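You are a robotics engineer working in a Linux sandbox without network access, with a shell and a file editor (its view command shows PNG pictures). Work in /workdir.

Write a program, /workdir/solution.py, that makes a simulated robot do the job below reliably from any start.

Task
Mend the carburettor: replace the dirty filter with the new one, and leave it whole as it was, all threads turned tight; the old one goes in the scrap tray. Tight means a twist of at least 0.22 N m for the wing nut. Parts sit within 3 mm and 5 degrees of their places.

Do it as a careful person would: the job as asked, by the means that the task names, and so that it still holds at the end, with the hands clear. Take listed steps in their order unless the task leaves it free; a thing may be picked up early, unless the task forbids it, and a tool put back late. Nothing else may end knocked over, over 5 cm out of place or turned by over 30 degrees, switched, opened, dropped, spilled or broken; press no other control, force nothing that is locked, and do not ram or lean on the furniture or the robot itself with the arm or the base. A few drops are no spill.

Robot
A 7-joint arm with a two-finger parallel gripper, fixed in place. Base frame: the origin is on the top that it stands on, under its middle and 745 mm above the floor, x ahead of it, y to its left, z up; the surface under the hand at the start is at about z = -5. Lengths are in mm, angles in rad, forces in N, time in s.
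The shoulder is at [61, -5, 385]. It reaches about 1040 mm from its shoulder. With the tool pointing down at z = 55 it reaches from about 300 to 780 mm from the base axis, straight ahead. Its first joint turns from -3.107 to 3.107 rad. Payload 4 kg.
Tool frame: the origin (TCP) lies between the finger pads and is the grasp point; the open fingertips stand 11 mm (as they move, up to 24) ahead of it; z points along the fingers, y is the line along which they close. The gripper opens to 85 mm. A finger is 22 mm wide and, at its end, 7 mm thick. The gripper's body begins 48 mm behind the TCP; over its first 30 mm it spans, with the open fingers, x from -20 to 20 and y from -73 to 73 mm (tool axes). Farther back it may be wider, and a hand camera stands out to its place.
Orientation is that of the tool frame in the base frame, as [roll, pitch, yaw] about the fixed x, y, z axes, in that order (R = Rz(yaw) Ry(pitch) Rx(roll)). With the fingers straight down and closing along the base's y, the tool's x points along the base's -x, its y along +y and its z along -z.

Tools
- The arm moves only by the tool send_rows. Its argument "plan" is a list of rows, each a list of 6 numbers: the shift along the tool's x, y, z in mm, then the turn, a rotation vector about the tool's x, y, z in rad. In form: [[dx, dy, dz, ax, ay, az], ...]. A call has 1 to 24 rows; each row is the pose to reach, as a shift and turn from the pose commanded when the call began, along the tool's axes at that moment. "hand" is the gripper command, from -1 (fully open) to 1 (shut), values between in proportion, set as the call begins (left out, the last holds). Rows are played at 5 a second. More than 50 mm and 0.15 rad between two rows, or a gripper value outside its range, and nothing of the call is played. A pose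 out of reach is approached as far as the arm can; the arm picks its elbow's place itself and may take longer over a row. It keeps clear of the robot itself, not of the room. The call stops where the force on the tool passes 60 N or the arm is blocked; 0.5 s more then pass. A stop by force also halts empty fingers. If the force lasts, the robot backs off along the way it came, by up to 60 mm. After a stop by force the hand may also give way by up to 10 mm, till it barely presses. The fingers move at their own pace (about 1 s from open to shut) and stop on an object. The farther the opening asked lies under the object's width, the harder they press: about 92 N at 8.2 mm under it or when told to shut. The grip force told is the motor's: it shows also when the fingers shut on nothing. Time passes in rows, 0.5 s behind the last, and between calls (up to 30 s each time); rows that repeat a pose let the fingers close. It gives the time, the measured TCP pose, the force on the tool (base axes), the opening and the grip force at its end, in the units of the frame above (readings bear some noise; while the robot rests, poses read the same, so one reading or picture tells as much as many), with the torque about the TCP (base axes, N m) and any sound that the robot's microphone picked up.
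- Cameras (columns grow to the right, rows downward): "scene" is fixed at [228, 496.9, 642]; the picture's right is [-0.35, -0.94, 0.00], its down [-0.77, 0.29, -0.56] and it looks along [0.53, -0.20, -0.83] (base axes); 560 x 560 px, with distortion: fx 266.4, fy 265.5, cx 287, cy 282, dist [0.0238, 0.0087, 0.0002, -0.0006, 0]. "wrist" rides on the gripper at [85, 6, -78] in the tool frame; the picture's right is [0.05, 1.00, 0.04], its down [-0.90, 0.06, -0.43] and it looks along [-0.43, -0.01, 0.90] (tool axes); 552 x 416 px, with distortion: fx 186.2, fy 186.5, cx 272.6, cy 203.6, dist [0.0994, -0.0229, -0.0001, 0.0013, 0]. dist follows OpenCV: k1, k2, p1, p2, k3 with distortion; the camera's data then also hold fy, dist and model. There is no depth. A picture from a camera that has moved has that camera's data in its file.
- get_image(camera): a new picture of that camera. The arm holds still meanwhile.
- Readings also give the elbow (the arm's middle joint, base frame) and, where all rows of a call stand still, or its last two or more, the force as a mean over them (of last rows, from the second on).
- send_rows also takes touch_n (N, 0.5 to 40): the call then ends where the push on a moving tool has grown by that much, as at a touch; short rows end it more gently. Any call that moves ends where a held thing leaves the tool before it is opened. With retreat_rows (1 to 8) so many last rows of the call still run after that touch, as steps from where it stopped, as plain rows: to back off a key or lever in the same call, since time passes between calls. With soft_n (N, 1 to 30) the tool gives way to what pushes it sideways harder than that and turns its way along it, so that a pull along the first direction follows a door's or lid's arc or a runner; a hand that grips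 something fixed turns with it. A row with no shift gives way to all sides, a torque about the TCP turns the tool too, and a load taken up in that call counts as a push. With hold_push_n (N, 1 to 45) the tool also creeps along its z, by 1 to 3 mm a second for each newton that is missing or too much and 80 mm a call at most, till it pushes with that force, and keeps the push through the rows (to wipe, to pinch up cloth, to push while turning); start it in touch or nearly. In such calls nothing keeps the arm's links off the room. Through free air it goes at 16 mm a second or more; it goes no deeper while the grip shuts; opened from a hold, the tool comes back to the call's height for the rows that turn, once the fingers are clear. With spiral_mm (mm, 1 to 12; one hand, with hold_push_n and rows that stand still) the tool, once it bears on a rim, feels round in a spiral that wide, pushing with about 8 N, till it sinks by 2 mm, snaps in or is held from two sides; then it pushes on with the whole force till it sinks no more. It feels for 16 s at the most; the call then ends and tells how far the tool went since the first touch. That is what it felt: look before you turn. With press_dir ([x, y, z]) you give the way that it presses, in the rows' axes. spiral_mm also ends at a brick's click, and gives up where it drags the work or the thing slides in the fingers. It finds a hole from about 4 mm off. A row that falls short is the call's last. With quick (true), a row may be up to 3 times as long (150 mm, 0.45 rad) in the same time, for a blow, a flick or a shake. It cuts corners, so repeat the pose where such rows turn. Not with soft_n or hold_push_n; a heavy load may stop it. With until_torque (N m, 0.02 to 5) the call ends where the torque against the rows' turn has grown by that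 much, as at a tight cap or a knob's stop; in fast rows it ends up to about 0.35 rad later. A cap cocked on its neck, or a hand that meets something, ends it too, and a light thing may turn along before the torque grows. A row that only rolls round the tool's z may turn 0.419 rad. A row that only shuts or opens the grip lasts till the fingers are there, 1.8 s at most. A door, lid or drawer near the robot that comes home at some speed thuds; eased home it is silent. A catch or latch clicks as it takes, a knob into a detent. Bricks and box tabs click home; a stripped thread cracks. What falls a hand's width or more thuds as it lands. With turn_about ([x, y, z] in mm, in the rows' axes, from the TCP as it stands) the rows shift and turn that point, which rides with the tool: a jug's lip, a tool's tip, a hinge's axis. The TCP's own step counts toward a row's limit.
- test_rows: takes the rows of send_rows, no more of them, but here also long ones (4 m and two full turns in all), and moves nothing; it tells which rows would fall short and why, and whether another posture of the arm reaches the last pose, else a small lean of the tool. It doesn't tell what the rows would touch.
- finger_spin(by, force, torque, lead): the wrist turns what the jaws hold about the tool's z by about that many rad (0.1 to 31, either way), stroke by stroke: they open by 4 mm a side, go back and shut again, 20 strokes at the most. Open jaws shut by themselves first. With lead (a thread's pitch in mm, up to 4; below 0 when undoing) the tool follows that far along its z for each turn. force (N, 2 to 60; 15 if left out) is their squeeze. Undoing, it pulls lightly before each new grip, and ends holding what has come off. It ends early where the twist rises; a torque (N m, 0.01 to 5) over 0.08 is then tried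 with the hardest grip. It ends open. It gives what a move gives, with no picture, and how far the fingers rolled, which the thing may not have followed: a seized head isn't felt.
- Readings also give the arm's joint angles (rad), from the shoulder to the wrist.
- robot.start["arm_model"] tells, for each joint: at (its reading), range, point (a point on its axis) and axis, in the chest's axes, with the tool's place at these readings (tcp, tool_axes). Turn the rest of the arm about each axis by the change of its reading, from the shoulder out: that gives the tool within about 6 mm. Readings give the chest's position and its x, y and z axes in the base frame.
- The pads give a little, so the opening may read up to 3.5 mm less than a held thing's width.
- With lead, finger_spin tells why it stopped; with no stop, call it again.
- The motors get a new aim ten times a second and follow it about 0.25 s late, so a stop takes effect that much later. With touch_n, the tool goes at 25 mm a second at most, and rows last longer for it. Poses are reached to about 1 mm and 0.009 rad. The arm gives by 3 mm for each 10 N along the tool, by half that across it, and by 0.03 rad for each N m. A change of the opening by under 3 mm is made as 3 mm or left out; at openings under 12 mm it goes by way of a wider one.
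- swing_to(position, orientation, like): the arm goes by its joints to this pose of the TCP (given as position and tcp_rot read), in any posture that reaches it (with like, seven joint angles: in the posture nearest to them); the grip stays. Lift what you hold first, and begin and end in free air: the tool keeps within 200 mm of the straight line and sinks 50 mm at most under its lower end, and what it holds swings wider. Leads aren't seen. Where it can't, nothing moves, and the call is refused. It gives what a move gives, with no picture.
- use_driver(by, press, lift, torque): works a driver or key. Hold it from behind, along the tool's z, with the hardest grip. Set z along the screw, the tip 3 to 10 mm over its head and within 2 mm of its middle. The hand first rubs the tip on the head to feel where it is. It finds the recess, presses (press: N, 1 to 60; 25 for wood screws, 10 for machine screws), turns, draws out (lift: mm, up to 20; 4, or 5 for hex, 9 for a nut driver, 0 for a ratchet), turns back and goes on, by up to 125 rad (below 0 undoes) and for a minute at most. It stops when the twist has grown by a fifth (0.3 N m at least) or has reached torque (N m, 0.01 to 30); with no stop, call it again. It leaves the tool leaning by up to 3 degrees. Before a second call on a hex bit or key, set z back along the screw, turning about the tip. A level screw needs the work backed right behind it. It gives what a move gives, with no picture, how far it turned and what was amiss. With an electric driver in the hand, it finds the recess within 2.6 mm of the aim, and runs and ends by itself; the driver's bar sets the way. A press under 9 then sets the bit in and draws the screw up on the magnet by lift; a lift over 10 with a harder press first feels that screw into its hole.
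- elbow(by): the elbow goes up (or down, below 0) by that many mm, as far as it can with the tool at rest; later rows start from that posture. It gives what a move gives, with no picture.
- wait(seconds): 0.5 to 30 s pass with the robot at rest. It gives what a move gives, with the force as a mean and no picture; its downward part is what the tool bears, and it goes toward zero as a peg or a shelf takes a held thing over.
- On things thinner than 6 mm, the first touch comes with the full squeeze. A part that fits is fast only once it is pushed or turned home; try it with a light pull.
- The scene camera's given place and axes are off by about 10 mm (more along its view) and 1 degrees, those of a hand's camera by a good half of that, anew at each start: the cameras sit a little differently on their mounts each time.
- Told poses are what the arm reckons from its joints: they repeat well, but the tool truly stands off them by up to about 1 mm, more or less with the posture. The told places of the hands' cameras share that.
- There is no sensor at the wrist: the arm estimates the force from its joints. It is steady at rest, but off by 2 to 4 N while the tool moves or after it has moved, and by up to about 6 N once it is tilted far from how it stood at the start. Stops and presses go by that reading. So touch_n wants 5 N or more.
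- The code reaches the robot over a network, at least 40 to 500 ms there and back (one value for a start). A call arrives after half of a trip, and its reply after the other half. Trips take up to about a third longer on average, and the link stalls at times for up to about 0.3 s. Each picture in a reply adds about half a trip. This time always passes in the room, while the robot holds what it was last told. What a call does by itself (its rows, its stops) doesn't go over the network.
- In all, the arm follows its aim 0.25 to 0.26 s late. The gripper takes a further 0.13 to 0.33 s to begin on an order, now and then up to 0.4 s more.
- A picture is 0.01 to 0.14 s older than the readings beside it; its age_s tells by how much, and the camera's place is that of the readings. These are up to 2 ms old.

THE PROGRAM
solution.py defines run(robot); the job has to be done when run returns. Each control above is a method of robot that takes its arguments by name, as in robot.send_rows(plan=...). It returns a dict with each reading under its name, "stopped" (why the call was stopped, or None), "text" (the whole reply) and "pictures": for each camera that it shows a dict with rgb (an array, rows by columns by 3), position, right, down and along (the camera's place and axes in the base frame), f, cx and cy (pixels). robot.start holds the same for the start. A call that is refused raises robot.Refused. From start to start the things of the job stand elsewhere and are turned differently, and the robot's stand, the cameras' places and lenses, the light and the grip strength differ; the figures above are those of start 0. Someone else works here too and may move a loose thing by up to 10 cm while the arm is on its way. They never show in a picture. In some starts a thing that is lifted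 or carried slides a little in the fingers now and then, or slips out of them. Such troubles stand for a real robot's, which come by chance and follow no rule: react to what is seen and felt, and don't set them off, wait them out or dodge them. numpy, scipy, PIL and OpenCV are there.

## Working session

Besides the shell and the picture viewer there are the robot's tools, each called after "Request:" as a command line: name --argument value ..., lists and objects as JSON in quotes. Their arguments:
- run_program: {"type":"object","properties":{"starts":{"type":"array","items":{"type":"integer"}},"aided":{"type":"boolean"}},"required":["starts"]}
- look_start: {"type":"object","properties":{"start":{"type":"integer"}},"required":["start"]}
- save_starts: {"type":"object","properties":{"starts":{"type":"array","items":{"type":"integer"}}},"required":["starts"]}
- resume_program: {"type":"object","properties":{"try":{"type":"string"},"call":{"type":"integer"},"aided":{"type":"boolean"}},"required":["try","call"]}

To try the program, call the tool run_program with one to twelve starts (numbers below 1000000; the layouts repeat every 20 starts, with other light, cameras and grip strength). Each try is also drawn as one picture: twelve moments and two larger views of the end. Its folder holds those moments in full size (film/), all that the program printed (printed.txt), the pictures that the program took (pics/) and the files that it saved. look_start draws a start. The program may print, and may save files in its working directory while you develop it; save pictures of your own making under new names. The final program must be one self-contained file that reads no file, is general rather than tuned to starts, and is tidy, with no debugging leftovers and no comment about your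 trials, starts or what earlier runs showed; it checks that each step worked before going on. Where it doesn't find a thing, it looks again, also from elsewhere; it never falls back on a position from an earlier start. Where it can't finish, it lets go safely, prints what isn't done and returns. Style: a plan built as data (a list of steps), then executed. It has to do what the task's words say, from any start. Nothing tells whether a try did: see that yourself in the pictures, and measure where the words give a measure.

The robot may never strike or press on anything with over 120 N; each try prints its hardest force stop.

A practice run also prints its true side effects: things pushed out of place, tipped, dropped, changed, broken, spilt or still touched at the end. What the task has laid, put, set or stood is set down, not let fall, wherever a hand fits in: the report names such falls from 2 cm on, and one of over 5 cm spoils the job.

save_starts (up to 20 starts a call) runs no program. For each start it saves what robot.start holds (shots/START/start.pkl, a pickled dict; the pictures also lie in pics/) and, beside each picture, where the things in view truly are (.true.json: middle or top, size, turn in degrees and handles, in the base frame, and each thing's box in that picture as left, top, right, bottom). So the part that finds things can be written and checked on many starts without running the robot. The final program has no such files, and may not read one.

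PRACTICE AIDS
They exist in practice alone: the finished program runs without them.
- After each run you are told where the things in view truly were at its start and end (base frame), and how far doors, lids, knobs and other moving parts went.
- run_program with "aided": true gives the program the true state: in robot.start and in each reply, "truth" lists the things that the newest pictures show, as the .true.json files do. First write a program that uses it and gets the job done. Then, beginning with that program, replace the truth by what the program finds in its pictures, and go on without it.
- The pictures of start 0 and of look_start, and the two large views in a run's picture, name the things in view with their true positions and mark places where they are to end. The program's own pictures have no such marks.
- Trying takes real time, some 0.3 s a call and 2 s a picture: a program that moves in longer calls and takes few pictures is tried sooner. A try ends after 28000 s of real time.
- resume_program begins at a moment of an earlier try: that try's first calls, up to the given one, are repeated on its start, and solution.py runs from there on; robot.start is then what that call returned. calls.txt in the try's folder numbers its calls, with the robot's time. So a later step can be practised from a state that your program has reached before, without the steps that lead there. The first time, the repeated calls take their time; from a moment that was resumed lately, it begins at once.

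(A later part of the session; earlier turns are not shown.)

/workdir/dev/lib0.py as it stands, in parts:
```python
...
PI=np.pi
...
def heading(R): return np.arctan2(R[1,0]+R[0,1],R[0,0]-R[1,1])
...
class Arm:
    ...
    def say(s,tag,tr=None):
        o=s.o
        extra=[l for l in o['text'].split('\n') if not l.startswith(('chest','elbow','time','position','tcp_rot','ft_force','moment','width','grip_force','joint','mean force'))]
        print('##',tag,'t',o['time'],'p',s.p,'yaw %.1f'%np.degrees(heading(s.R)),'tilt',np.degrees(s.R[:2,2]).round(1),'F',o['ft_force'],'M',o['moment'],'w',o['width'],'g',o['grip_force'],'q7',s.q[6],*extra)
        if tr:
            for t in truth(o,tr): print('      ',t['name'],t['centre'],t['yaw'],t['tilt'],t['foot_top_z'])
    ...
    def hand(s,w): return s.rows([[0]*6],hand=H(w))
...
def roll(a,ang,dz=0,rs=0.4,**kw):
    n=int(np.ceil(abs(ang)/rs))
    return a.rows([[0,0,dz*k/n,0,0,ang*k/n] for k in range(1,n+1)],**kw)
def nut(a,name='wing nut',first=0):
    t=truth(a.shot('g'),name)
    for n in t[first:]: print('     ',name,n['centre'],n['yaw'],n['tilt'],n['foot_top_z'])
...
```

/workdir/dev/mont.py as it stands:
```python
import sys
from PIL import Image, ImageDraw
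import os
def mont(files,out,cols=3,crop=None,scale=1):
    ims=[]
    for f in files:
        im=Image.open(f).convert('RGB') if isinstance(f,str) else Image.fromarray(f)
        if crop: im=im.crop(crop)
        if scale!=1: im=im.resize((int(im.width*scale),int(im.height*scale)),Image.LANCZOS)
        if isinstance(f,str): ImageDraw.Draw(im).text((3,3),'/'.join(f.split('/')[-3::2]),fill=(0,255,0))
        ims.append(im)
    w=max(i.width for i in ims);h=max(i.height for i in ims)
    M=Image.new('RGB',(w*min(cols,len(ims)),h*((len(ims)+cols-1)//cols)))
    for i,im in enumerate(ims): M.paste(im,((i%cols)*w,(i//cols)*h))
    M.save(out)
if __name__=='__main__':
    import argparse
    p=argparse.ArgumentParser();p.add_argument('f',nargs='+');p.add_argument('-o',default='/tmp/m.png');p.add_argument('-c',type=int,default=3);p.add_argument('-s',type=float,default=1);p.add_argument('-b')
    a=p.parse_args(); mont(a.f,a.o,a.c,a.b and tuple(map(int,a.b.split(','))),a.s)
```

Request:
resume_program --try "runs/005_start0" --call 86 --aided true

```text
start 0: the program ran to its end; ended at 421 s after 74 calls; force stops 0; side effects: none; picture: runs/006_start0/film.png
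truly, at the start (base frame, mm): new filter middle [766.0, 82.0, 16.0], turned -100.0 degrees; air cleaner lid middle [580.0, 251.0, 116.0], turned 130.0 degrees; wing nut middle [617.0, 207.0, 122.0], turned 25.0 degrees; wing nut middle [542.0, 295.0, 122.0], turned 130.0 degrees; dirty filter middle [580.0, 251.0, 88.0], turned 130.0 degrees; scrap tray top [431.0, 445.0, -1.0], turned 113.0 degrees; carburettor leaflet middle [285.0, 111.0, 127.0], turned 128.0 degrees; scrap tray middle [431.0, 445.0, 10.0], turned 113.0 degrees
truly, at the end (base frame, mm): new filter middle [766.0, 82.0, 16.0], turned -100.0 degrees; air cleaner lid middle [579.0, 251.0, 117.0], turned 129.0 degrees; wing nut middle [617.0, 207.0, 122.0], turned 25.0 degrees; wing nut middle [542.0, 295.0, 128.0], turned 169.0 degrees; dirty filter middle [579.0, 251.0, 88.0], turned 130.0 degrees; scrap tray top [431.0, 445.0, -1.0], turned 113.0 degrees; scrap tray middle [431.0, 445.0, 10.0], turned 113.0 degrees; carburettor leaflet middle [285.0, 111.0, 127.0], turned 128.0 degrees
, 137.0]
## turn t 380.7 p [546.5 292.8 136.4] yaw -50.6 tilt [ 0.2 -0.3] F [0.8, -4.8, 7.8] M [-0.03, 0.16, -0.13] w 25.2 g 0.8 q7 -1.709
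      wing nut [542.0, 295.0, 128.0] -178.0 0 [119.0, 137.0]
## pull t 382.0 p [544.8 295.8 139.9] yaw -50.3 tilt [ 0.1 -0.2] F [0.1, -0.8, 0.6] M [0.04, 0.0, -0.03] w 25.2 g 0.0 q7 -1.703
      wing nut [542.0, 295.0, 128.0] 169.0 0 [119.0, 137.0]
## up t 383.7 p [544.4 295.9 149.6] yaw -50.2 tilt [ 0.1 -0.2] F [-0.6, -1.9, -0.4] M [0.18, -0.08, -0.11] w 25.2 g 0.2 q7 -1.698
      wing nut [542.0, 295.0, 128.0] 169.0 0 [119.0, 137.0]
=== off [0, -2]
## above t 390.3 p [541.6 292.  153.6] yaw 130.0 tilt [-0.1 -0.2] F [-1.1, 0.6, 0.1] M [-0.11, -0.17, 0.08] w 25.2 g 0.1 q7 1.066
      wing nut [542.0, 295.0, 128.0] -91.0 0 [120.0, 137.0]
## touch t 393.8 p [542.  292.9 139.8] yaw 130.0 tilt [-0.1 -0.2] F [0.2, 1.0, 0.1] M [-0.12, 0.01, -0.02] w 25.2 g 0.0 q7 1.059
      wing nut [542.0, 295.0, 128.0] -91.0 0 [120.0, 137.0]
## turn t 399.2 p [544.2 291.8 136.8] yaw -50.6 tilt [-0.1  0. ] F [1.8, -2.6, 6.7] M [0.05, 0.09, -0.02] w 25.2 g 1.0 q7 -1.627
      wing nut [542.0, 295.0, 128.0] 173.0 0 [119.0, 137.0]
## pull t 400.5 p [542.6 292.9 138.3] yaw -50.2 tilt [-0.1  0.1] F [2.8, -0.1, -0.6] M [0.15, 0.05, 0.02] w 25.2 g 0.8 q7 -1.623
      wing nut [542.0, 295.0, 128.0] 171.0 0 [119.0, 137.0]
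## up t 402.2 p [541.9 292.9 149.8] yaw -50.1 tilt [-0.1  0.1] F [-0.4, -0.7, 1.1] M [-0.11, -0.07, -0.07] w 25.2 g 0.1 q7 -1.618
      wing nut [542.0, 295.0, 128.0] 166.0 0 [119.0, 137.0]
=== off [3, 0]
## above t 409.1 p [544.5 295.5 154.6] yaw 130.2 tilt [-0.1  0.1] F [0.7, -2.1, 0.2] M [0.26, 0.18, -0.13] w 25.2 g 0.3 q7 1.114
      wing nut [542.0, 295.0, 128.0] -84.0 0 [120.0, 137.0]
## touch t 412.6 p [544.7 295.4 140.1] yaw 130.2 tilt [-0.1  0.1] F [0.5, -1.7, 0.9] M [0.15, -0.06, 0.01] w 25.2 g 0.0 q7 1.105
      wing nut [542.0, 295.0, 128.0] -82.0 0 [120.0, 137.0]
## turn t 418.0 p [547.4 292.3 136.6] yaw -50.4 tilt [ 0.3 -0.1] F [1.2, -5.4, 7.3] M [-0.01, 0.14, 0.05] w 25.2 g 1.3 q7 -1.557
      wing nut [542.0, 295.0, 128.0] -176.0 0 [119.0, 137.0]
## pull t 419.3 p [544.5 295.8 139. ] yaw -50.1 tilt [0.2 0.2] F [-0.1, -0.8, -0.7] M [0.06, 0.02, -0.05] w 25.2 g 0.1 q7 -1.555
      wing nut [542.0, 295.0, 128.0] 169.0 0 [119.0, 137.0]
## up t 420.9 p [544.4 295.  149.4] yaw -50.1 tilt [0.2 0.2] F [-0.3, 0.3, 0.3] M [-0.09, -0.03, -0.04] w 25.2 g 0.1 q7 -1.552
      wing nut [542.0, 295.0, 128.0] 169.0 0 [119.0, 137.0]
```

```bash
cd /workdir && head -42 runs/006_start0/printed.txt | cut -c1-260
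```

```text
=== off [0, 0]
## above t 318.0 p [543.1 294.5 154. ] yaw 129.7 tilt [ 0.1 -0.1] F [1.1, -1.2, 2.2] M [0.21, 0.16, -0.03] w 31.7 g 43.8 q7 1.285
      wing nut [543.0, 295.0, 137.0] 39.0 0 [128.0, 146.0]
## touch t 321.2 p [542.2 295.  145.7] yaw 129.8 tilt [ 0.1 -0.1] F [-0.2, -2.5, 2.0] M [0.4, -0.11, -0.04] w 31.7 g 43.7 q7 1.279 stopped in row 13: the force on the tool changed by as much as was asked; the commanded pose now lies on the row's line, as far a
      wing nut [542.0, 295.0, 128.0] 39.0 0 [120.0, 137.0]
## turn t 326.6 p [541.9 295.8 145.2] yaw -50.2 tilt [-0.   0.1] F [-3.0, -0.9, 6.4] M [-0.14, 0.18, -0.01] w 31.7 g 43.9 q7 -1.299
      wing nut [542.0, 295.0, 128.0] -140.0 0 [119.0, 137.0]
## pull t 327.9 p [541.9 295.8 145.3] yaw -50.2 tilt [-0.1  0.2] F [-1.1, 1.9, -5.0] M [-0.07, 0.11, -0.04] w 31.7 g 43.9 q7 -1.297
      wing nut [542.0, 295.0, 128.0] -140.0 0 [119.0, 137.0]
## undo t 333.1 p [542.9 294.6 146.9] yaw 158.6 tilt [0.3 0.1] F [2.5, -0.8, 2.9] M [-0.14, 0.14, -0.05] w 31.7 g 44.0 q7 1.529
## up t 335.4 p [542.1 294.6 157.1] yaw 158.6 tilt [0.1 0. ] F [-0.9, -1.0, 1.1] M [0.1, -0.17, -0.04] w 31.7 g 43.4 q7 1.536
=== off [1, 0]
## above t 337.7 p [542.8 294.8 154.7] yaw 129.9 tilt [-0.4 -0. ] F [0.6, -0.8, 0.7] M [0.17, 0.09, 0.08] w 31.7 g 43.1 q7 1.077
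      wing nut [542.0, 296.0, 137.0] 38.0 4 [128.0, 146.0]
## touch t 340.6 p [542.4 294.5 147.4] yaw 130.0 tilt [-0.1  0.2] F [1.6, -1.6, 2.0] M [-0.07, 0.26, -0.02] w 31.7 g 43.4 q7 1.068 stopped in row 11: the force on the tool changed by as much as was asked; the commanded pose now lies on the row's line, as far a
      wing nut [542.0, 296.0, 130.0] 38.0 5 [120.0, 139.0]
## turn t 346.0 p [541.3 296.3 146.1] yaw -49.8 tilt [-0.3  0.5] F [-3.3, 0.1, 5.4] M [0.02, -0.05, -0.02] w 31.7 g 44.4 q7 -1.613
      wing nut [542.0, 295.0, 128.0] -142.0 0 [119.0, 137.0]
## pull t 347.2 p [541.3 296.2 146.1] yaw -49.9 tilt [-0.3  0.5] F [-0.3, 1.9, -4.7] M [0.12, -0.18, -0.02] w 31.7 g 44.0 q7 -1.611
      wing nut [542.0, 295.0, 128.0] -142.0 0 [120.0, 137.0]
## undo t 352.0 p [542.6 294.8 149.2] yaw 158.7 tilt [-0.3  0.2] F [-0.1, -0.8, 4.2] M [-0.02, 0.07, -0.06] w 32.0 g 41.2 q7 1.515
## up t 353.6 p [542.3 294.2 158.5] yaw 158.5 tilt [-0.3  0.3] F [-0.4, -0.3, 1.2] M [-0.08, -0.07, -0.11] w 32.0 g 41.1 q7 1.518
=== off [1, 1]
## above t 355.8 p [543.3 296.2 154.6] yaw 130.0 tilt [ 0.1 -0.1] F [0.8, -0.7, 1.8] M [0.12, 0.09, -0.08] w 32.0 g 40.9 q7 1.038
      wing nut [543.0, 297.0, 134.0] 31.0 3 [125.0, 144.0]
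## touch t 358.2 p [542.3 294.8 148.9] yaw 130.0 tilt [-0.1 -0.3] F [-1.1, -3.4, 1.7] M [0.06, 0.08, -0.1] w 32.0 g 40.0 q7 1.038 stopped in row 9: the force on the tool changed by as much as was asked; the commanded pose now lies on the row's line, as far alo
      wing nut [542.0, 295.0, 128.0] 30.0 0 [120.0, 137.0]
## turn t 363.6 p [541.6 296.  148.5] yaw -50.0 tilt [-0.2 -0. ] F [-4.0, -2.6, 7.2] M [-0.18, 0.04, 0.0] w 32.0 g 39.7 q7 -1.686
      wing nut [542.0, 295.0, 128.0] -150.0 0 [119.0, 137.0]
## pull t 364.9 p [541.6 295.9 148.5] yaw -50.0 tilt [-0.3  0. ] F [-2.3, -0.8, -7.1] M [-0.11, 0.01, 0.0] w 32.0 g 38.8 q7 -1.684
      wing nut [542.0, 295.0, 128.0] -150.0 0 [119.0, 137.0]
## undo t 369.7 p [543.4 296.4 151.4] yaw 158.3 tilt [0.4 0. ] F [0.7, -0.2, 1.0] M [-0.1, 0.17, -0.11] w 29.9 g 29.3 q7 1.492
## up t 371.3 p [542.6 296.4 161.2] yaw 158.2 tilt [ 0.3 -0. ] F [-0.1, 0.1, 0.4] M [-0.11, -0.04, -0.03] w 29.9 g 29.6 q7 1.497
=== off [2, 0]
## above t 373.6 p [543.7 295.7 154.9] yaw 129.9 tilt [0. 0.] F [0.7, -1.3, 0.8] M [0.09, 0.11, 0.08] w 29.9 g 29.7 q7 1.037
      wing nut [544.0, 296.0, 135.0] 14.0 0 [126.0, 143.0]
## touch t 375.3 p [544.4 295.5 148.4] yaw 129.9 tilt [0. 0.] F [0.3, -1.0, 1.0] M [0.1, -0.06, -0.11] w 25.2 g 0.0 q7 1.035 stopped in row 7: the held thing left the tool; the commanded pose is now the measured one
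      wing nut [542.0, 295.0, 128.0] -76.0 0 [120.0, 137.0]
## turn t 380.7 p [546.5 292.8 136.4] yaw -50.6 tilt [ 0.2 -0.3] F [0.8, -4.8, 7.8] M [-0.03, 0.16, -0.13] w 25.2 g 0.8 q7 -1.709
      wing nut [542.0, 295.0, 128.0] -178.0 0 [119.0, 137.0]
## pull t 382.0 p [544.8 295.8 139.9] yaw -50.3 tilt [ 0.1 -0.2] F [0.1, -0.8, 0.6] M [0.04, 0.0, -0.03] w 25.2 g 0.0 q7 -1.703
      wing nut [542.0, 295.0, 128.0] 169.0 0 [119.0, 137.0]
```

```bash
cd /workdir && sed -n 86,98p runs/006_start0/calls.txt; grep -m1 "stopped in row 13" runs/006_start0/printed.txt; cat > dev/e6.py <<'E'
def run(robot):
    a=Arm(robot); a.say('s')
    for i in range(16):
        a.hand(42); roll(a,-PI); a.hand(24)
        o=roll(a,PI,0.5,rs=0.4 if i<11 else 0.2,until_torque=0.25); a.say('turn %d'%i)
        if o['stopped']:
            nut(a,first=1)
            if i>9: break
    for i in range(70):
        o=roll(a,0.05); a.say('t')
        if i%5==4: nut(a,first=1)
        if 'crack' in o['text'] or o['width']<28: break
    nut(a,first=1)
E
cat dev/lib0.py dev/e6.py > solution.py
```

```text
86 314.8 s get_image
87 317.2 s send_rows
88 318.0 s send_rows
89 318.0 s get_image
90 321.2 s send_rows
91 321.2 s get_image
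92 326.6 s send_rows
93 326.6 s get_image
94 327.9 s send_rows
95 327.9 s get_image
96 328.7 s send_rows
97 333.1 s send_rows
98 335.4 s send_rows
## touch t 321.2 p [542.2 295.  145.7] yaw 129.8 tilt [ 0.1 -0.1] F [-0.2, -2.5, 2.0] M [0.4, -0.11, -0.04] w 31.7 g 43.7 q7 1.279 stopped in row 13: the force on the tool changed by as much as was asked; the commanded pose now lies on the row's line, as far along as the tool got
```

Request:
resume_program --try "runs/006_start0" --call 93 --aided true

```text
start 0: the program ran to its end; ended at 476 s after 78 calls; force stops 0; side effects: af lid is still touched; af nut1 is still touched; picture: runs/007_start0/film.png
truly, at the start (base frame, mm): new filter middle [766.0, 82.0, 16.0], turned -100.0 degrees; air cleaner lid middle [580.0, 251.0, 116.0], turned 130.0 degrees; wing nut middle [617.0, 207.0, 122.0], turned 25.0 degrees; wing nut middle [542.0, 295.0, 122.0], turned 130.0 degrees; dirty filter middle [580.0, 251.0, 88.0], turned 130.0 degrees; scrap tray top [431.0, 445.0, -1.0], turned 113.0 degrees; carburettor leaflet middle [285.0, 111.0, 127.0], turned 128.0 degrees; scrap tray middle [431.0, 445.0, 10.0], turned 113.0 degrees
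truly, at the end (base frame, mm): new filter middle [766.0, 82.0, 16.0], turned -100.0 degrees; air cleaner lid middle [580.0, 250.0, 116.0], turned 130.0 degrees; wing nut middle [617.0, 207.0, 122.0], turned 25.0 degrees; wing nut middle [542.0, 295.0, 122.0], turned 71.0 degrees; dirty filter middle [580.0, 250.0, 88.0], turned 130.0 degrees; scrap tray top [431.0, 445.0, -1.0], turned 113.0 degrees; scrap tray middle [431.0, 445.0, 10.0], turned 113.0 degrees; carburettor leaflet middle [285.0, 111.0, 127.0], turned 128.0 degrees
95.4 136.4] yaw 33.8 tilt [0.3 0.3] F [1.8, 1.3, 0.7] M [0.09, -0.26, -0.1] w 31.7 g 57.0 q7 -0.421
## turn 13 t 463.0 p [540.7 295.6 136.3] yaw 168.4 tilt [-0.1  0.2] F [-1.8, -1.1, 1.8] M [0.14, -0.01, -0.34] w 31.7 g 53.8 q7 1.684 stopped in row 6: the torque grew by the amount asked; the commanded pose is now the measured one
## t t 463.9 p [540.7 295.6 136.3] yaw 166.5 tilt [0.  0.2] F [-0.4, 0.2, 0.9] M [-0.07, -0.09, 0.21] w 31.7 g 53.8 q7 1.651
## t t 464.6 p [540.7 295.7 136.3] yaw 163.7 tilt [0.1 0.2] F [0.1, -3.0, 2.5] M [0.36, 0.12, 0.11] w 31.7 g 53.9 q7 1.604
## t t 465.4 p [540.6 295.8 136.2] yaw 161.7 tilt [0.2 0.2] F [0.3, -1.1, 2.8] M [0.09, -0.16, 0.62] w 31.7 g 54.2 q7 1.571
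## t t 466.2 p [541.1 295.7 136.1] yaw 158.7 tilt [0.1 0. ] F [3.6, -1.2, 2.3] M [0.18, 0.27, 0.7] w 31.7 g 54.0 q7 1.525
## t t 467.0 p [541.7 295.1 136. ] yaw 155.9 tilt [ 0.1 -0.1] F [2.3, -0.3, 2.4] M [-0.23, 0.0, 0.58] w 31.7 g 53.4 q7 1.473
## t t 467.9 p [542.2 295.1 136.5] yaw 153.0 tilt [0.2 0.1] F [3.4, -1.9, 1.6] M [0.01, -0.03, 0.73] w 31.7 g 49.1 q7 1.426
## t t 469.1 p [542.9 294.6 136.4] yaw 149.9 tilt [0.4 0. ] F [4.8, -1.0, 1.5] M [0.1, -0.09, 0.6] w 31.7 g 53.0 q7 1.375
## t t 469.9 p [542.6 294.7 136.4] yaw 146.8 tilt [ 0.3 -0.1] F [4.0, -2.1, 0.7] M [0.15, 0.1, 0.5] w 31.7 g 52.5 q7 1.326
## t t 470.7 p [542.2 295.1 136.4] yaw 143.6 tilt [ 0.2 -0.1] F [5.1, 0.0, 1.4] M [0.0, 0.15, 0.2] w 31.3 g 50.5 q7 1.274
## t t 471.4 p [542.  295.  136.4] yaw 140.7 tilt [ 0.4 -0. ] F [2.8, 0.1, 1.8] M [-0.25, -0.13, 0.11] w 31.0 g 51.4 q7 1.225
      wing nut [542.0, 295.0, 122.0] 71.0 0 [113.0, 130.0]
## t t 472.3 p [541.4 295.4 136.5] yaw 137.7 tilt [0.2 0.1] F [2.8, -1.0, 1.3] M [-0.05, -0.04, 0.0] w 30.2 g 48.4 q7 1.178
## t t 473.1 p [540.9 296.1 136.7] yaw 134.7 tilt [ 0.1 -0. ] F [0.2, -0.8, 2.6] M [-0.08, 0.12, -0.07] w 29.9 g 44.7 q7 1.127
## t t 473.9 p [541.1 296.  136.7] yaw 131.8 tilt [ 0.1 -0. ] F [-0.3, 0.0, 1.2] M [0.1, -0.1, -0.13] w 29.2 g 40.1 q7 1.084
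## t t 474.7 p [541.1 296.1 136.7] yaw 128.8 tilt [0.1 0.1] F [-0.2, -0.3, 1.4] M [-0.09, -0.01, -0.11] w 28.8 g 35.5 q7 1.037
## t t 475.4 p [541.3 295.8 136.8] yaw 126.0 tilt [0.2 0.1] F [0.9, 1.9, 0.1] M [-0.05, -0.11, -0.25] w 28.1 g 29.6 q7 0.983
      wing nut [542.0, 295.0, 122.0] 71.0 0 [113.0, 130.0]
## t t 476.3 p [541.6 295.5 136.8] yaw 122.8 tilt [0.1 0.1] F [-0.2, 0.0, -0.8] M [-0.03, -0.03, -0.22] w 27.4 g 22.9 q7 0.932
      wing nut [542.0, 295.0, 122.0] 71.0 0 [113.0, 130.0]
```

```bash
cd /workdir && head -36 runs/007_start0/printed.txt | cut -c1-260
```

```text
## s t 326.6 p [541.8 295.7 145.3] yaw -50.2 tilt [-0.1  0.1] F [-3.4, -1.0, 6.8] M [-0.14, 0.15, -0.01] w 31.7 g 44.0 q7 -1.299 taken
## turn 0 t 336.9 p [541.4 296.1 142.2] yaw -50.4 tilt [0.1 0.2] F [-5.4, -1.4, -0.9] M [0.27, 0.03, -0.05] w 31.7 g 53.5 q7 -0.876
## turn 1 t 347.4 p [541.4 296.8 141.5] yaw -50.1 tilt [-0.   0.1] F [-2.9, -0.7, 0.4] M [0.32, 0.17, 0.03] w 31.7 g 53.0 q7 -0.843
## turn 2 t 356.9 p [542.2 295.7 141.3] yaw -50.3 tilt [-0.1  0.3] F [-4.6, -3.8, 2.3] M [0.32, -0.02, -0.09] w 31.7 g 53.5 q7 -0.827
## turn 3 t 367.8 p [541.4 296.1 140.9] yaw -50.4 tilt [0.2 0.2] F [-4.9, -0.8, 1.9] M [0.12, -0.05, 0.0] w 31.7 g 58.6 q7 -0.843
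## turn 4 t 377.1 p [541.3 294.8 140.3] yaw 33.7 tilt [0.1 0.2] F [-0.8, -0.3, 1.1] M [-0.16, 0.02, -0.04] w 31.7 g 53.3 q7 0.112 stopped in row 5: the torque grew by the amount asked; the commanded pose is now the measured one
      wing nut [542.0, 295.0, 126.0] 122.0 0 [117.0, 134.0]
## turn 5 t 386.5 p [542.6 295.6 140.4] yaw 33.5 tilt [0.4 0.3] F [2.4, 1.0, 1.5] M [0.14, 0.12, 0.06] w 31.7 g 53.4 q7 0.569
## turn 6 t 395.7 p [542.7 295.7 139.8] yaw 33.6 tilt [0.3 0.3] F [1.3, 2.0, 0.9] M [-0.02, -0.15, -0.02] w 31.7 g 52.8 q7 0.574
## turn 7 t 405.2 p [542.8 295.6 139.3] yaw 33.8 tilt [0.3 0.3] F [2.4, 1.5, -0.1] M [0.1, -0.01, 0.03] w 31.7 g 53.0 q7 0.579
## turn 8 t 414.7 p [542.1 295.2 138.7] yaw 33.7 tilt [0.4 0.3] F [2.4, -2.5, 0.3] M [0.02, 0.03, -0.03] w 31.7 g 58.0 q7 0.597
## turn 9 t 424.8 p [542.5 295.8 138. ] yaw 33.6 tilt [0.4 0.4] F [3.4, 1.5, 1.3] M [-0.02, 0.21, -0.07] w 31.7 g 52.7 q7 0.599
## turn 10 t 433.7 p [542.7 295.6 138.1] yaw 33.6 tilt [0.4 0.4] F [3.4, 1.9, 1.1] M [-0.16, -0.02, 0.07] w 31.7 g 53.0 q7 0.614
## turn 11 t 444.1 p [542.6 295.6 136.6] yaw 33.5 tilt [0.2 0.2] F [1.6, 0.9, 1.2] M [0.2, -0.18, -0.08] w 31.7 g 52.9 q7 -0.239
## turn 12 t 454.4 p [542.3 295.4 136.4] yaw 33.8 tilt [0.3 0.3] F [1.8, 1.3, 0.7] M [0.09, -0.26, -0.1] w 31.7 g 57.0 q7 -0.421
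## turn 13 t 463.0 p [540.7 295.6 136.3] yaw 168.4 tilt [-0.1  0.2] F [-1.8, -1.1, 1.8] M [0.14, -0.01, -0.34] w 31.7 g 53.8 q7 1.684 stopped in row 6: the torque grew by the amount asked; the commanded pose is now the measured one
## t t 463.9 p [540.7 295.6 136.3] yaw 166.5 tilt [0.  0.2] F [-0.4, 0.2, 0.9] M [-0.07, -0.09, 0.21] w 31.7 g 53.8 q7 1.651
## t t 464.6 p [540.7 295.7 136.3] yaw 163.7 tilt [0.1 0.2] F [0.1, -3.0, 2.5] M [0.36, 0.12, 0.11] w 31.7 g 53.9 q7 1.604
## t t 465.4 p [540.6 295.8 136.2] yaw 161.7 tilt [0.2 0.2] F [0.3, -1.1, 2.8] M [0.09, -0.16, 0.62] w 31.7 g 54.2 q7 1.571
## t t 466.2 p [541.1 295.7 136.1] yaw 158.7 tilt [0.1 0. ] F [3.6, -1.2, 2.3] M [0.18, 0.27, 0.7] w 31.7 g 54.0 q7 1.525
## t t 467.0 p [541.7 295.1 136. ] yaw 155.9 tilt [ 0.1 -0.1] F [2.3, -0.3, 2.4] M [-0.23, 0.0, 0.58] w 31.7 g 53.4 q7 1.473
## t t 467.9 p [542.2 295.1 136.5] yaw 153.0 tilt [0.2 0.1] F [3.4, -1.9, 1.6] M [0.01, -0.03, 0.73] w 31.7 g 49.1 q7 1.426
## t t 469.1 p [542.9 294.6 136.4] yaw 149.9 tilt [0.4 0. ] F [4.8, -1.0, 1.5] M [0.1, -0.09, 0.6] w 31.7 g 53.0 q7 1.375
## t t 469.9 p [542.6 294.7 136.4] yaw 146.8 tilt [ 0.3 -0.1] F [4.0, -2.1, 0.7] M [0.15, 0.1, 0.5] w 31.7 g 52.5 q7 1.326
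## t t 470.7 p [542.2 295.1 136.4] yaw 143.6 tilt [ 0.2 -0.1] F [5.1, 0.0, 1.4] M [0.0, 0.15, 0.2] w 31.3 g 50.5 q7 1.274
## t t 471.4 p [542.  295.  136.4] yaw 140.7 tilt [ 0.4 -0. ] F [2.8, 0.1, 1.8] M [-0.25, -0.13, 0.11] w 31.0 g 51.4 q7 1.225
      wing nut [542.0, 295.0, 122.0] 71.0 0 [113.0, 130.0]
## t t 472.3 p [541.4 295.4 136.5] yaw 137.7 tilt [0.2 0.1] F [2.8, -1.0, 1.3] M [-0.05, -0.04, 0.0] w 30.2 g 48.4 q7 1.178
## t t 473.1 p [540.9 296.1 136.7] yaw 134.7 tilt [ 0.1 -0. ] F [0.2, -0.8, 2.6] M [-0.08, 0.12, -0.07] w 29.9 g 44.7 q7 1.127
## t t 473.9 p [541.1 296.  136.7] yaw 131.8 tilt [ 0.1 -0. ] F [-0.3, 0.0, 1.2] M [0.1, -0.1, -0.13] w 29.2 g 40.1 q7 1.084
## t t 474.7 p [541.1 296.1 136.7] yaw 128.8 tilt [0.1 0.1] F [-0.2, -0.3, 1.4] M [-0.09, -0.01, -0.11] w 28.8 g 35.5 q7 1.037
## t t 475.4 p [541.3 295.8 136.8] yaw 126.0 tilt [0.2 0.1] F [0.9, 1.9, 0.1] M [-0.05, -0.11, -0.25] w 28.1 g 29.6 q7 0.983
      wing nut [542.0, 295.0, 122.0] 71.0 0 [113.0, 130.0]
## t t 476.3 p [541.6 295.5 136.8] yaw 122.8 tilt [0.1 0.1] F [-0.2, 0.0, -0.8] M [-0.03, -0.03, -0.22] w 27.4 g 22.9 q7 0.932
      wing nut [542.0, 295.0, 122.0] 71.0 0 [113.0, 130.0]
```

```bash
cd /workdir && grep -n " 454.4 s" runs/007_start0/calls.txt; cat > dev/e7.py <<'E'
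def run(robot):
    a=Arm(robot); a.say('s')
    a.hand(42); roll(a,-PI*1.5,-2); a.hand(0); a.say('grip'); nut(a,first=1)
    for i in range(70):
        o=roll(a,0.035); print('%.1f %.2f w%.1f'%(np.degrees(heading(a.R)),o['moment'][2],o['width']),end=' | ')
        if i%5==4 or o['moment'][2]>0.25: nut(a,first=1)
        if 'crack' in o['text'] or o['stopped']: break
    a.say('end')
    nut(a,first=1)
E
cat dev/lib0.py dev/e7.py > solution.py
```

```text
146:146 454.4 s send_rows
```

Request:
resume_program --try "runs/007_start0" --call 146 --aided true

```text
start 0: the program ran to its end; ended at 517 s after 110 calls; force stops 0; side effects: af nut1 is still touched; picture: runs/008_start0/film.png
truly, at the start (base frame, mm): new filter middle [766.0, 82.0, 16.0], turned -100.0 degrees; air cleaner lid middle [580.0, 251.0, 116.0], turned 130.0 degrees; wing nut middle [617.0, 207.0, 122.0], turned 25.0 degrees; wing nut middle [542.0, 295.0, 122.0], turned 130.0 degrees; dirty filter middle [580.0, 251.0, 88.0], turned 130.0 degrees; scrap tray top [431.0, 445.0, -1.0], turned 113.0 degrees; carburettor leaflet middle [285.0, 111.0, 127.0], turned 128.0 degrees; scrap tray middle [431.0, 445.0, 10.0], turned 113.0 degrees
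truly, at the end (base frame, mm): new filter middle [766.0, 82.0, 16.0], turned -100.0 degrees; air cleaner lid middle [580.0, 251.0, 116.0], turned 130.0 degrees; wing nut middle [617.0, 207.0, 122.0], turned 25.0 degrees; wing nut middle [542.0, 295.0, 122.0], turned 71.0 degrees; dirty filter middle [580.0, 251.0, 88.0], turned 130.0 degrees; scrap tray top [431.0, 445.0, -1.0], turned 113.0 degrees; scrap tray middle [431.0, 445.0, 10.0], turned 113.0 degrees; carburettor leaflet middle [285.0, 111.0, 127.0], turned 128.0 degrees
7 3.16 w15.8 |       wing nut [542.0, 295.0, 122.0] 71.0 0 [113.0, 130.0]
-141.3 3.24 w16.9 |       wing nut [542.0, 295.0, 122.0] 70.0 0 [113.0, 130.0]
-143.1 3.51 w17.6 |       wing nut [542.0, 295.0, 122.0] 70.0 0 [113.0, 130.0]
-144.4 3.78 w18.4 |       wing nut [542.0, 295.0, 122.0] 70.0 0 [113.0, 130.0]
-145.8 4.12 w18.7 |       wing nut [542.0, 295.0, 122.0] 70.0 0 [113.0, 130.0]
-147.4 4.38 w19.4 |       wing nut [542.0, 295.0, 122.0] 70.0 0 [113.0, 130.0]
-148.9 4.60 w20.5 |       wing nut [542.0, 295.0, 122.0] 70.0 0 [113.0, 130.0]
-150.5 4.88 w21.2 |       wing nut [542.0, 295.0, 122.0] 70.0 0 [113.0, 130.0]
-152.2 5.35 w22.0 |       wing nut [542.0, 295.0, 122.0] 70.0 0 [113.0, 130.0]
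-158.3 2.61 w24.8 |       wing nut [542.0, 295.0, 122.0] 71.0 0 [113.0, 130.0]
-161.2 2.46 w25.6 |       wing nut [542.0, 295.0, 122.0] 71.0 0 [113.0, 130.0]
-163.2 2.37 w25.6 |       wing nut [542.0, 295.0, 122.0] 71.0 0 [113.0, 130.0]
-165.6 2.27 w25.2 |       wing nut [542.0, 295.0, 122.0] 71.0 0 [113.0, 130.0]
-167.7 2.24 w25.6 |       wing nut [542.0, 295.0, 122.0] 71.0 0 [113.0, 130.0]
-169.8 2.09 w25.6 |       wing nut [542.0, 295.0, 122.0] 71.0 0 [113.0, 130.0]
-172.1 2.11 w25.6 |       wing nut [542.0, 295.0, 122.0] 71.0 0 [113.0, 130.0]
-174.2 1.94 w25.9 |       wing nut [542.0, 295.0, 122.0] 71.0 0 [113.0, 130.0]
-176.4 1.95 w26.3 |       wing nut [542.0, 295.0, 122.0] 71.0 0 [113.0, 130.0]
-178.4 1.89 w26.3 |       wing nut [542.0, 295.0, 122.0] 71.0 0 [113.0, 130.0]
179.3 1.74 w26.6 |       wing nut [542.0, 295.0, 122.0] 71.0 0 [113.0, 130.0]
177.2 1.61 w27.4 |       wing nut [542.0, 295.0, 122.0] 71.0 0 [113.0, 130.0]
173.8 0.98 w22.0 |       wing nut [542.0, 295.0, 122.0] 71.0 0 [113.0, 130.0]
171.5 0.99 w22.0 | 169.5 0.84 w22.0 | 166.9 0.51 w22.0 | 164.9 0.77 w22.0 | 163.3 0.85 w22.0 | 161.5 1.00 w21.6 | 157.4 -0.20 w10.1 | 154.8 -0.20 w0.0 | 153.0 -0.21 w0.0 | 151.1 -0.11 w0.0 | 149.0 -0.08 w0.0 | 147.0 -0.16 w0.0 | 144.9 -0.02 w0.0 | 143.0 -0.05 w0.0 | 140.8 -0.20 w0.0 | 139.0 -0.01 w0.0 | 137.1 -0.06 w0.0 | 135.4 -0.05 w0.0 | 133.0 0.05 w0.0 |       wing nut [542.0, 295.0, 122.0] 76.0 0 [113.0, 130.0]
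131.2 0.12 w0.0 | 129.3 0.15 w0.0 | 127.2 0.06 w0.0 | 125.5 0.02 w0.0 | ## end t 517.2 p [552.2 281.8 139.5] yaw 125.5 tilt [ 1.9 -0.9] F [0.8, -2.3, -0.4] M [0.22, -0.01, 0.02] w 0.0 g 72.1 q7 0.826 stopped in row 1: the held thing left the tool; the commanded pose is now the measured one
      wing nut [542.0, 295.0, 122.0] 71.0 0 [113.0, 130.0]
```

```bash
cd /workdir && head -24 runs/008_start0/printed.txt | cut -c1-260;  P=runs/008_start0/pics; python3 dev/mont.py $(ls $P/*_wrist.png | tail -42 | head -8) -c 4 -s 3 -b 200,210,340,330
```

```text
## s t 454.4 p [542.3 295.6 136.3] yaw 33.8 tilt [0.3 0.3] F [1.8, 1.3, 0.7] M [0.09, -0.26, -0.1] w 31.7 g 57.4 q7 -0.421
## grip t 462.0 p [540.9 293.2 138.4] yaw -105.4 tilt [0.4 0.2] F [1.6, -3.6, 1.7] M [0.04, -0.08, -0.05] w 13.0 g 91.4 q7 3.061
      wing nut [542.0, 295.0, 122.0] 92.0 0 [113.0, 130.0]
-107.2 -0.10 w13.0 | -109.2 0.02 w13.0 | -111.2 0.01 w13.0 | -113.3 0.12 w13.0 | -115.2 0.17 w13.0 |       wing nut [542.0, 295.0, 122.0] 83.0 0 [113.0, 130.0]
-117.2 0.06 w13.0 | -119.0 0.14 w13.0 | -121.0 0.17 w13.0 | -122.9 0.20 w13.0 | -124.7 0.18 w13.0 |       wing nut [542.0, 295.0, 122.0] 74.0 0 [113.0, 130.0]
-126.9 0.25 w13.0 | -128.4 0.48 w13.0 |       wing nut [542.0, 295.0, 122.0] 71.0 0 [113.0, 130.0]
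-129.6 0.89 w13.0 |       wing nut [542.0, 295.0, 122.0] 71.0 0 [113.0, 130.0]
-131.0 1.23 w13.3 |       wing nut [542.0, 295.0, 122.0] 71.0 0 [113.0, 130.0]
-132.5 1.55 w13.7 |       wing nut [542.0, 295.0, 122.0] 71.0 0 [113.0, 130.0]
-133.9 1.83 w13.7 |       wing nut [542.0, 295.0, 122.0] 71.0 0 [113.0, 130.0]
-135.2 2.12 w14.0 |       wing nut [542.0, 295.0, 122.0] 71.0 0 [113.0, 130.0]
-136.5 2.64 w14.8 |       wing nut [542.0, 295.0, 122.0] 71.0 0 [113.0, 130.0]
-138.0 2.83 w15.5 |       wing nut [542.0, 295.0, 122.0] 71.0 0 [113.0, 130.0]
-139.7 3.16 w15.8 |       wing nut [542.0, 295.0, 122.0] 71.0 0 [113.0, 130.0]
-141.3 3.24 w16.9 |       wing nut [542.0, 295.0, 122.0] 70.0 0 [113.0, 130.0]
-143.1 3.51 w17.6 |       wing nut [542.0, 295.0, 122.0] 70.0 0 [113.0, 130.0]
-144.4 3.78 w18.4 |       wing nut [542.0, 295.0, 122.0] 70.0 0 [113.0, 130.0]
-145.8 4.12 w18.7 |       wing nut [542.0, 295.0, 122.0] 70.0 0 [113.0, 130.0]
-147.4 4.38 w19.4 |       wing nut [542.0, 295.0, 122.0] 70.0 0 [113.0, 130.0]
-148.9 4.60 w20.5 |       wing nut [542.0, 295.0, 122.0] 70.0 0 [113.0, 130.0]
-150.5 4.88 w21.2 |       wing nut [542.0, 295.0, 122.0] 70.0 0 [113.0, 130.0]
-152.2 5.35 w22.0 |       wing nut [542.0, 295.0, 122.0] 70.0 0 [113.0, 130.0]
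-158.3 2.61 w24.8 |       wing nut [542.0, 295.0, 122.0] 71.0 0 [113.0, 130.0]
-161.2 2.46 w25.6 |       wing nut [542.0, 295.0, 122.0] 71.0 0 [113.0, 130.0]
```

View /tmp/m.png

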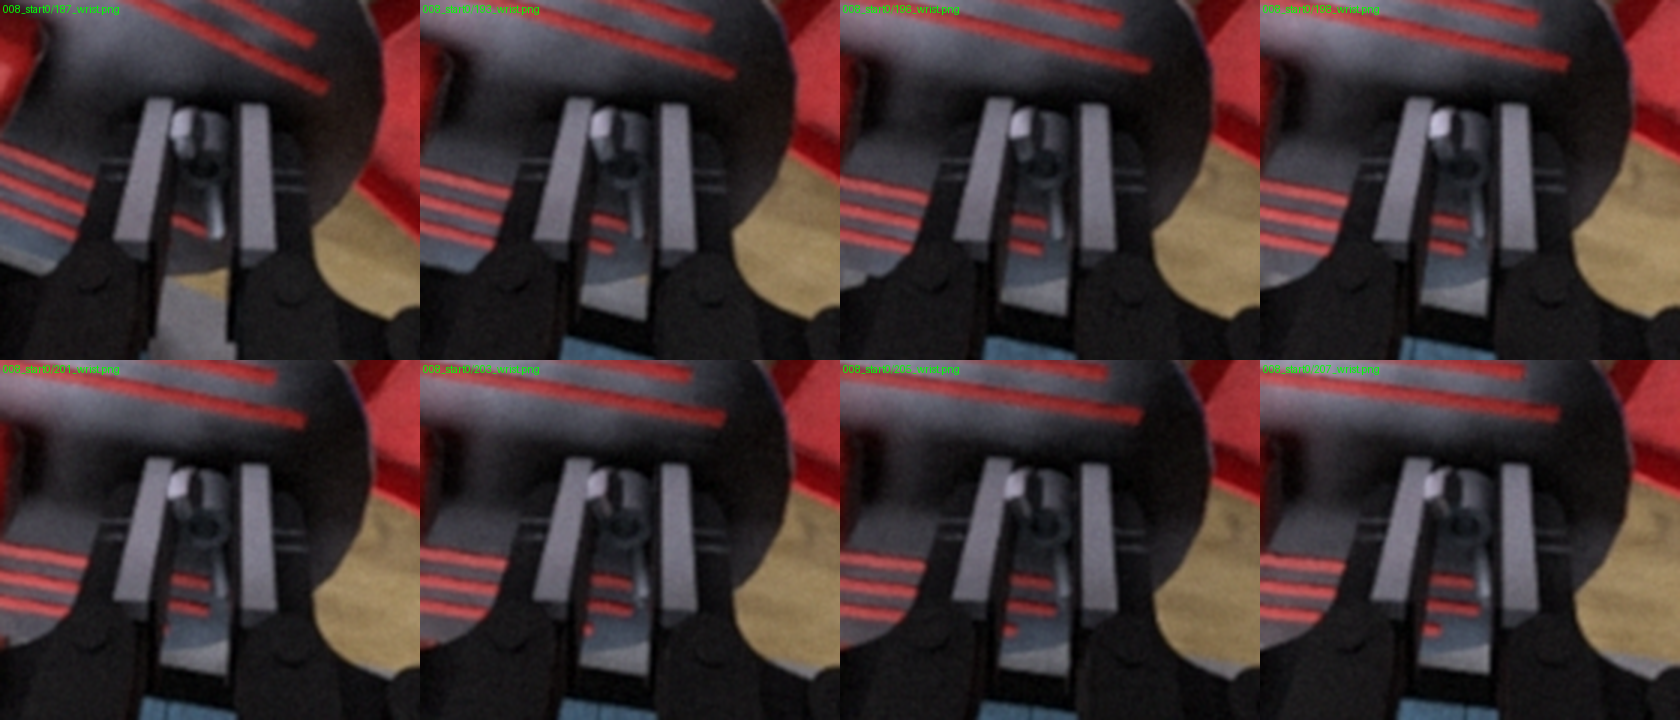

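```bash
cd /workdir && cat > dev/lib1.py <<'E'
import numpy as np, pickle, json
from scipy.spatial.transform import Rotation as Rot
np.set_printoptions(precision=2,suppress=True,linewidth=200)
PI=np.pi
def wrap(a,period=2*PI): return (a+period/2)%period-period/2
def rz(a): return Rot.from_euler('z',a).as_matrix()
def unit(a): return np.array([np.cos(a),np.sin(a),0.])
UP=np.array([0,0,1.])
def down(yaw, tilt=0.0, roll=0.0):
    return rz(yaw)@np.diag([1.,-1,-1])@Rot.from_rotvec([roll,tilt,0]).as_matrix()
def heading(R): return np.arctan2(R[1,0]+R[0,1],R[0,0]-R[1,1])
def azim(p): return np.arctan2(p[1],p[0]-60)
def at(p,z): return np.array([p[0],p[1],z],float)
def H(w): return float(np.clip(1-2*w/85.,-1,1))
class Arm:
    def __init__(s,robot):
        s.r=robot; s.take(robot.start); s.log=[]; s.aim=s.p.copy(); s.aimR=s.R.copy()
    def take(s,o):
        s.o=o
        s.p=np.array(o['position'],float); s.R=Rot.from_euler('xyz',o['tcp_rot']).as_matrix(); s.q=o['joint angles']
        return o
    def say(s,tag):
        o=s.o
        extra=[l[:110] for l in o['text'].split('\n') if not l.startswith(('chest','elbow','time','position','tcp_rot','ft_force','moment','width','grip_force','joint','mean force'))]
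        print('##',tag,'t',o['time'],'p',s.p,'e',(s.p-s.aim).round(1),'yaw %.1f'%np.degrees(heading(s.R)),'F',o['ft_force'],'Mz',o['moment'][2],'w',o['width'],'g',o['grip_force'],'q7',s.q[6],*extra)
    def play(s,poses,width=None,**kw):
        rows=[[float(v) for v in np.r_[s.aimR.T@(p-s.aim),Rot.from_matrix(s.aimR.T@R).as_rotvec()]] for p,R in poses]
        if width is not None: kw['hand']=H(width)
        o=s.take(s.r.send_rows(plan=rows,**kw))
        if o['stopped'] and "row's line" in o['text']:
            d=poses[-1][0]-s.aim; s.aim=s.aim+d*(d@(s.p-s.aim))/max(d@d,1e-9)
        elif o['stopped'] or 'spiral_mm' in kw: s.aim,s.aimR=s.p.copy(),s.R.copy()
        else: s.aim,s.aimR=np.array(poses[-1][0],float),poses[-1][1]
        if 'hold_push_n' in kw: s.aim[2]=s.p[2]-0.3*o['ft_force'][2]
        return o
    def go(s,p=None,R=None,step=40,rstep=0.14,hold=0,**kw):
        p=s.aim if p is None else np.array(p,float); R=s.aimR if R is None else R
        while True:
            dy=wrap(heading(R)-heading(s.aimR)); q=s.q[6]+dy-wrap(azim(p)-azim(s.aim))
            if abs(q)>PI and abs(dy)>0.2: dy+=wrap(q)-q
            w=Rot.from_matrix((rz(dy)@s.aimR).T@R).as_rotvec(); d=p-s.aim
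            n=max(1,int(np.ceil(max(np.linalg.norm(d)/step,(abs(dy)+np.linalg.norm(w))/rstep))))
            m=min(n,22,24-hold)
            poses=[(s.aim+d*u,rz(dy*u)@s.aimR@Rot.from_rotvec(w*u).as_matrix()) for u in np.arange(1,m+1)/n]
            if m==n: poses+= [poses[-1]]*hold
            o=s.play(poses,**kw)
            if o['stopped'] or m==n: return o
    def fly(s,p=None,R=None,**kw):
        p=s.aim if p is None else np.array(p,float); R=s.aimR if R is None else R
        o=s.go(p,R,**kw)
        e=s.p-s.aim; r=Rot.from_matrix(s.R@s.aimR.T).as_rotvec()
        if not o['stopped'] and (np.abs(e).max()>0.8 or np.abs(r).max()>0.008):
            s.play([(s.aim,s.aimR)]); e=s.p-s.aim; r=Rot.from_matrix(s.R@s.aimR.T).as_rotvec()
            if (np.abs(e).max()>0.8 or np.abs(r).max()>0.008):
                print('   fix',e,r*1000)
                s.aim=s.aim+e-np.clip(e,-0.4,0.4); s.aimR=Rot.from_rotvec(r-np.clip(r,-0.003,0.003)).as_matrix()@s.aimR
                o=s.go(p,R)
        return o
    def hand(s,w): return s.play([(s.aim,s.aimR)],width=w)
    def twist(s,ang,rise=0,width=None,rs=0.4,**kw):
        n=int(np.ceil(abs(ang)/rs))
        return s.play([(s.aim+UP*rise*k/n,rz(ang*k/n)@s.aimR) for k in range(width is None,n+1)],width,**kw)
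    def shot(s,tag,cam='wrist',show=None):
        o=s.r.get_image(camera=cam)
        s.log.append((tag,o,s.o)); pickle.dump(s.log[-1],open('log.pkl','ab'))
        for n in truth(o,show): print('     ',show,n['centre'],n['yaw'],n['tilt'],n['foot_top_z'])
        return o
def truth(o,name):
    return [t for t in o.get('truth',[]) if t['name']==name and 'centre' in t]
E
cat > dev/e8.py <<'E'
def run(robot):
    a=Arm(robot); S=robot.start
    lid=truth(S,'air cleaner lid')[0]; c=np.array(lid['centre']); ly=np.radians(lid['yaw']); out=ly-PI/2
    table=-5; top=113
    for k,n in enumerate(truth(S,'wing nut')):
        p=np.array(n['centre']); y0=azim(p)-PI/2; y0+=wrap(np.radians(n['yaw'])-y0,PI)
        a.fly(at(p,200),down(y0),width=44); a.fly(at(p,top+26)); a.say('at')
        for i in range(18):
            a.twist(PI*0.9999,0.5,width=0); a.say('turn%d'%i)
            if i>=10:
                z=a.aim[2]; a.go(a.aim+UP*8,step=2,touch_n=10); a.say('pull')
                if not a.o['stopped']: break
                a.go(at(a.aim,z))
            a.twist(-PI*0.9999,width=44)
        a.shot('off',show='wing nut')
        a.fly(at(p,190)); q=c+unit(out)*(-110)+unit(ly)*(k*60+110)
        a.fly(at(q,190),down(out)); a.fly(at(q,table+40)); a.shot('nut in hand',show='wing nut')
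        a.go(at(q,table+15),step=2,touch_n=6); a.say('down'); a.hand(44); a.shot('nut down',show='wing nut')
        a.twist(PI/2); a.shot('nut side',show='wing nut')
        a.fly(at(q,table+45),width=85); a.fly(at(q,table+40)-unit(out+PI/2)*70); a.shot('nut top')
        a.fly(at(q,190))
    R=down(out)
    a.fly(at(c,190),R,width=50); a.fly(at(c,160)-unit(out)*60); a.shot('lid bare',show='air cleaner lid'); a.fly(at(c,160)); a.fly(at(c,top+26)); a.hand(0); a.say('knob'); a.shot('lid grip')
    a.go(at(c,top+50),step=4,touch_n=15); a.say('lift'); a.shot('lid up',show='air cleaner lid')
    a.fly(at(c,190)); q=c-unit(out)*140-unit(ly)*40
    a.fly(at(q,190)); a.fly(at(q,table+55)); a.go(at(q,table+20),step=2,touch_n=6); a.say('lid down'); a.shot('lid down',show='air cleaner lid'); a.hand(60)
    a.fly(at(q,190),width=85)
    for y,b,z in ((0,60,160),(0,0,160),(0,-70,130),(PI/2,60,170)):
        a.fly(at(c,z+30)-unit(out+y)*b,down(out+y)); a.fly(at(a.aim,z)); a.shot('dirty',show='dirty filter')
    a.fly(at(c,180),R,width=45)
    g=c+unit(out)*42; a.fly(at(g,180)); a.fly(at(g,110)); a.shot('dirty pre')
    for w in (28,24,20,16,12): a.hand(w); a.say('w%d'%w)
    a.go(at(g,150),step=4,touch_n=15); a.say('lift'); a.shot('dirty up',show='dirty filter')
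E
cat dev/lib1.py dev/e8.py > solution.py
```

```text
(no output)
```

Request:
run_program --starts '[0]' --aided true

```text
start 0: the program ran to its end; ended at 368 s after 160 calls; force stops 1, the hardest at 62 N; side effects: af dirty is still touched; picture: runs/009_start0/film.png
truly, at the start (base frame, mm): new filter middle [766.0, 82.0, 16.0], turned -100.0 degrees; air cleaner lid middle [580.0, 251.0, 116.0], turned 130.0 degrees; wing nut middle [617.0, 207.0, 122.0], turned 25.0 degrees; wing nut middle [542.0, 295.0, 122.0], turned 130.0 degrees; dirty filter middle [580.0, 251.0, 88.0], turned 130.0 degrees; scrap tray top [431.0, 445.0, -1.0], turned 113.0 degrees; carburettor leaflet middle [285.0, 111.0, 127.0], turned 128.0 degrees; scrap tray middle [431.0, 445.0, 10.0], turned 113.0 degrees
truly, at the end (base frame, mm): new filter middle [766.0, 82.0, 16.0], turned -100.0 degrees; air cleaner lid middle [499.0, 131.0, 7.0], turned 130.0 degrees; wing nut middle [426.0, 265.0, 3.0], turned 59.0 degrees; wing nut middle [387.0, 311.0, 3.0], turned 60.0 degrees; dirty filter middle [579.0, 251.0, 87.0], turned 130.0 degrees; scrap tray top [425.0, 476.0, -1.0], turned 109.0 degrees; scrap tray middle [425.0, 476.0, 10.0], turned 109.0 degrees; carburettor leaflet middle [285.0, 111.0, 127.0], turned 128.0 degrees; white lens middle [851.0, -51.0, 18.0], turned 118.0 degrees
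truly, parts that move: blue kit box inner wall turns from 90 (shut) to 0 (open) degrees: -0 at the start, -0 to -0 on the way, -0 at the end
 the commanded pose now lies on the r
      wing nut [426.0, 265.0, 3.0] 59.0 0 [-5.0, 12.0]
      wing nut [387.0, 311.0, 3.0] 60.0 0 [-5.0, 12.0]
      wing nut [426.0, 265.0, 3.0] 59.0 0 [-5.0, 12.0]
      wing nut [387.0, 311.0, 3.0] 60.0 0 [-5.0, 12.0]
      air cleaner lid [580.0, 250.0, 116.0] 130.0 0 [104.0, 129.0]
## knob t 316.4 p [580.3 250.5 138.6] e [ 0.3 -0.5 -0.4] yaw 39.9 F [1.0, -0.5, 1.2] Mz 0.04 w 34.9 g 91.9 q7 -0.215 stops so far: 1, the hardest at 62 N
## lift t 318.3 p [580.2 250.7 162.8] e [ 0.2 -0.3 -0.2] yaw 40.0 F [1.5, -1.4, -0.1] Mz -0.14 w 34.9 g 91.8 q7 -0.195 stops so far: 1, the hardest at 62 N
      air cleaner lid [580.0, 250.0, 141.0] 130.0 0 [129.0, 153.0]
   fix [ 0.03 -0.17 -0.9 ] [ 2.75  2.31 -0.13]
## lid down t 327.0 p [498.8 131.   28.9] e [0.3 0.6 0. ] yaw 40.0 F [-0.5, -0.6, -1.9] Mz -0.04 w 34.9 g 91.9 q7 -0.375 stops so far: 1, the hardest at 62 N stopped in row 13: the force on the tool changed by as much as was asked; the commanded pose now lies on the r
      air cleaner lid [499.0, 131.0, 7.0] 130.0 0 [-5.0, 19.0]
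      dirty filter [580.0, 250.0, 88.0] 130.0 0 [66.0, 109.0]
      dirty filter [580.0, 250.0, 88.0] 130.0 0 [66.0, 109.0]
      dirty filter [580.0, 250.0, 88.0] 130.0 0 [66.0, 109.0]
   fix [ 0.93 -0.24 -0.4 ] [1.79 0.97 0.07]
      dirty filter [580.0, 250.0, 88.0] 130.0 0 [66.0, 109.0]
   fix [ 1.93  1.9  17.1 ] [ 4.44 -2.8   1.87]
## w28 t 354.1 p [617.4 278.  127.2] e [ 5.2  0.  17.2] yaw 39.7 F [-7.6, -8.3, 49.7] Mz -0.1 w 32.0 g 23.4 q7 -0.162 stops so far: 1, the hardest at 62 N
## w24 t 356.0 p [617.5 277.9 128.8] e [ 5.3 -0.1 18.8] yaw 39.8 F [-8.2, -8.7, 53.6] Mz -0.15 w 26.3 g 19.3 q7 -0.161 stops so far: 1, the hardest at 62 N
## w20 t 358.1 p [617.8 278.3 127.4] e [ 5.6  0.3 17.4] yaw 39.7 F [-5.9, -6.5, 48.0] Mz -0.35 w 31.3 g 22.4 q7 -0.164 stops so far: 1, the hardest at 62 N
## w16 t 363.7 p [618.5 277.6 130.8] e [ 6.3 -0.4 20.8] yaw 39.6 F [-8.4, -10.1, 54.7] Mz -0.07 w 18.7 g 13.6 q7 -0.164 stops so far: 1, the hardest at 62 N
## w12 t 365.4 p [618.4 277.9 131.8] e [ 6.2 -0.1 21.8] yaw 39.7 F [-7.7, -10.0, 56.6] Mz 0.06 w 13.3 g 8.8 q7 -0.161 stops so far: 1, the hardest at 62 N
## lift t 368.2 p [612.2 278.8 133.4] e [0. 0. 0.] yaw 39.8 F [-0.6, -0.7, 3.2] Mz 0.05 w 13.3 g 0.1 q7 -0.155 stops so far: 1, the hardest at 62 N stopped in row 9: the held thing left the tool; the commanded pose is now the measured one
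      dirty filter [579.0, 251.0, 87.0] 130.0 0 [66.0, 109.0]
```

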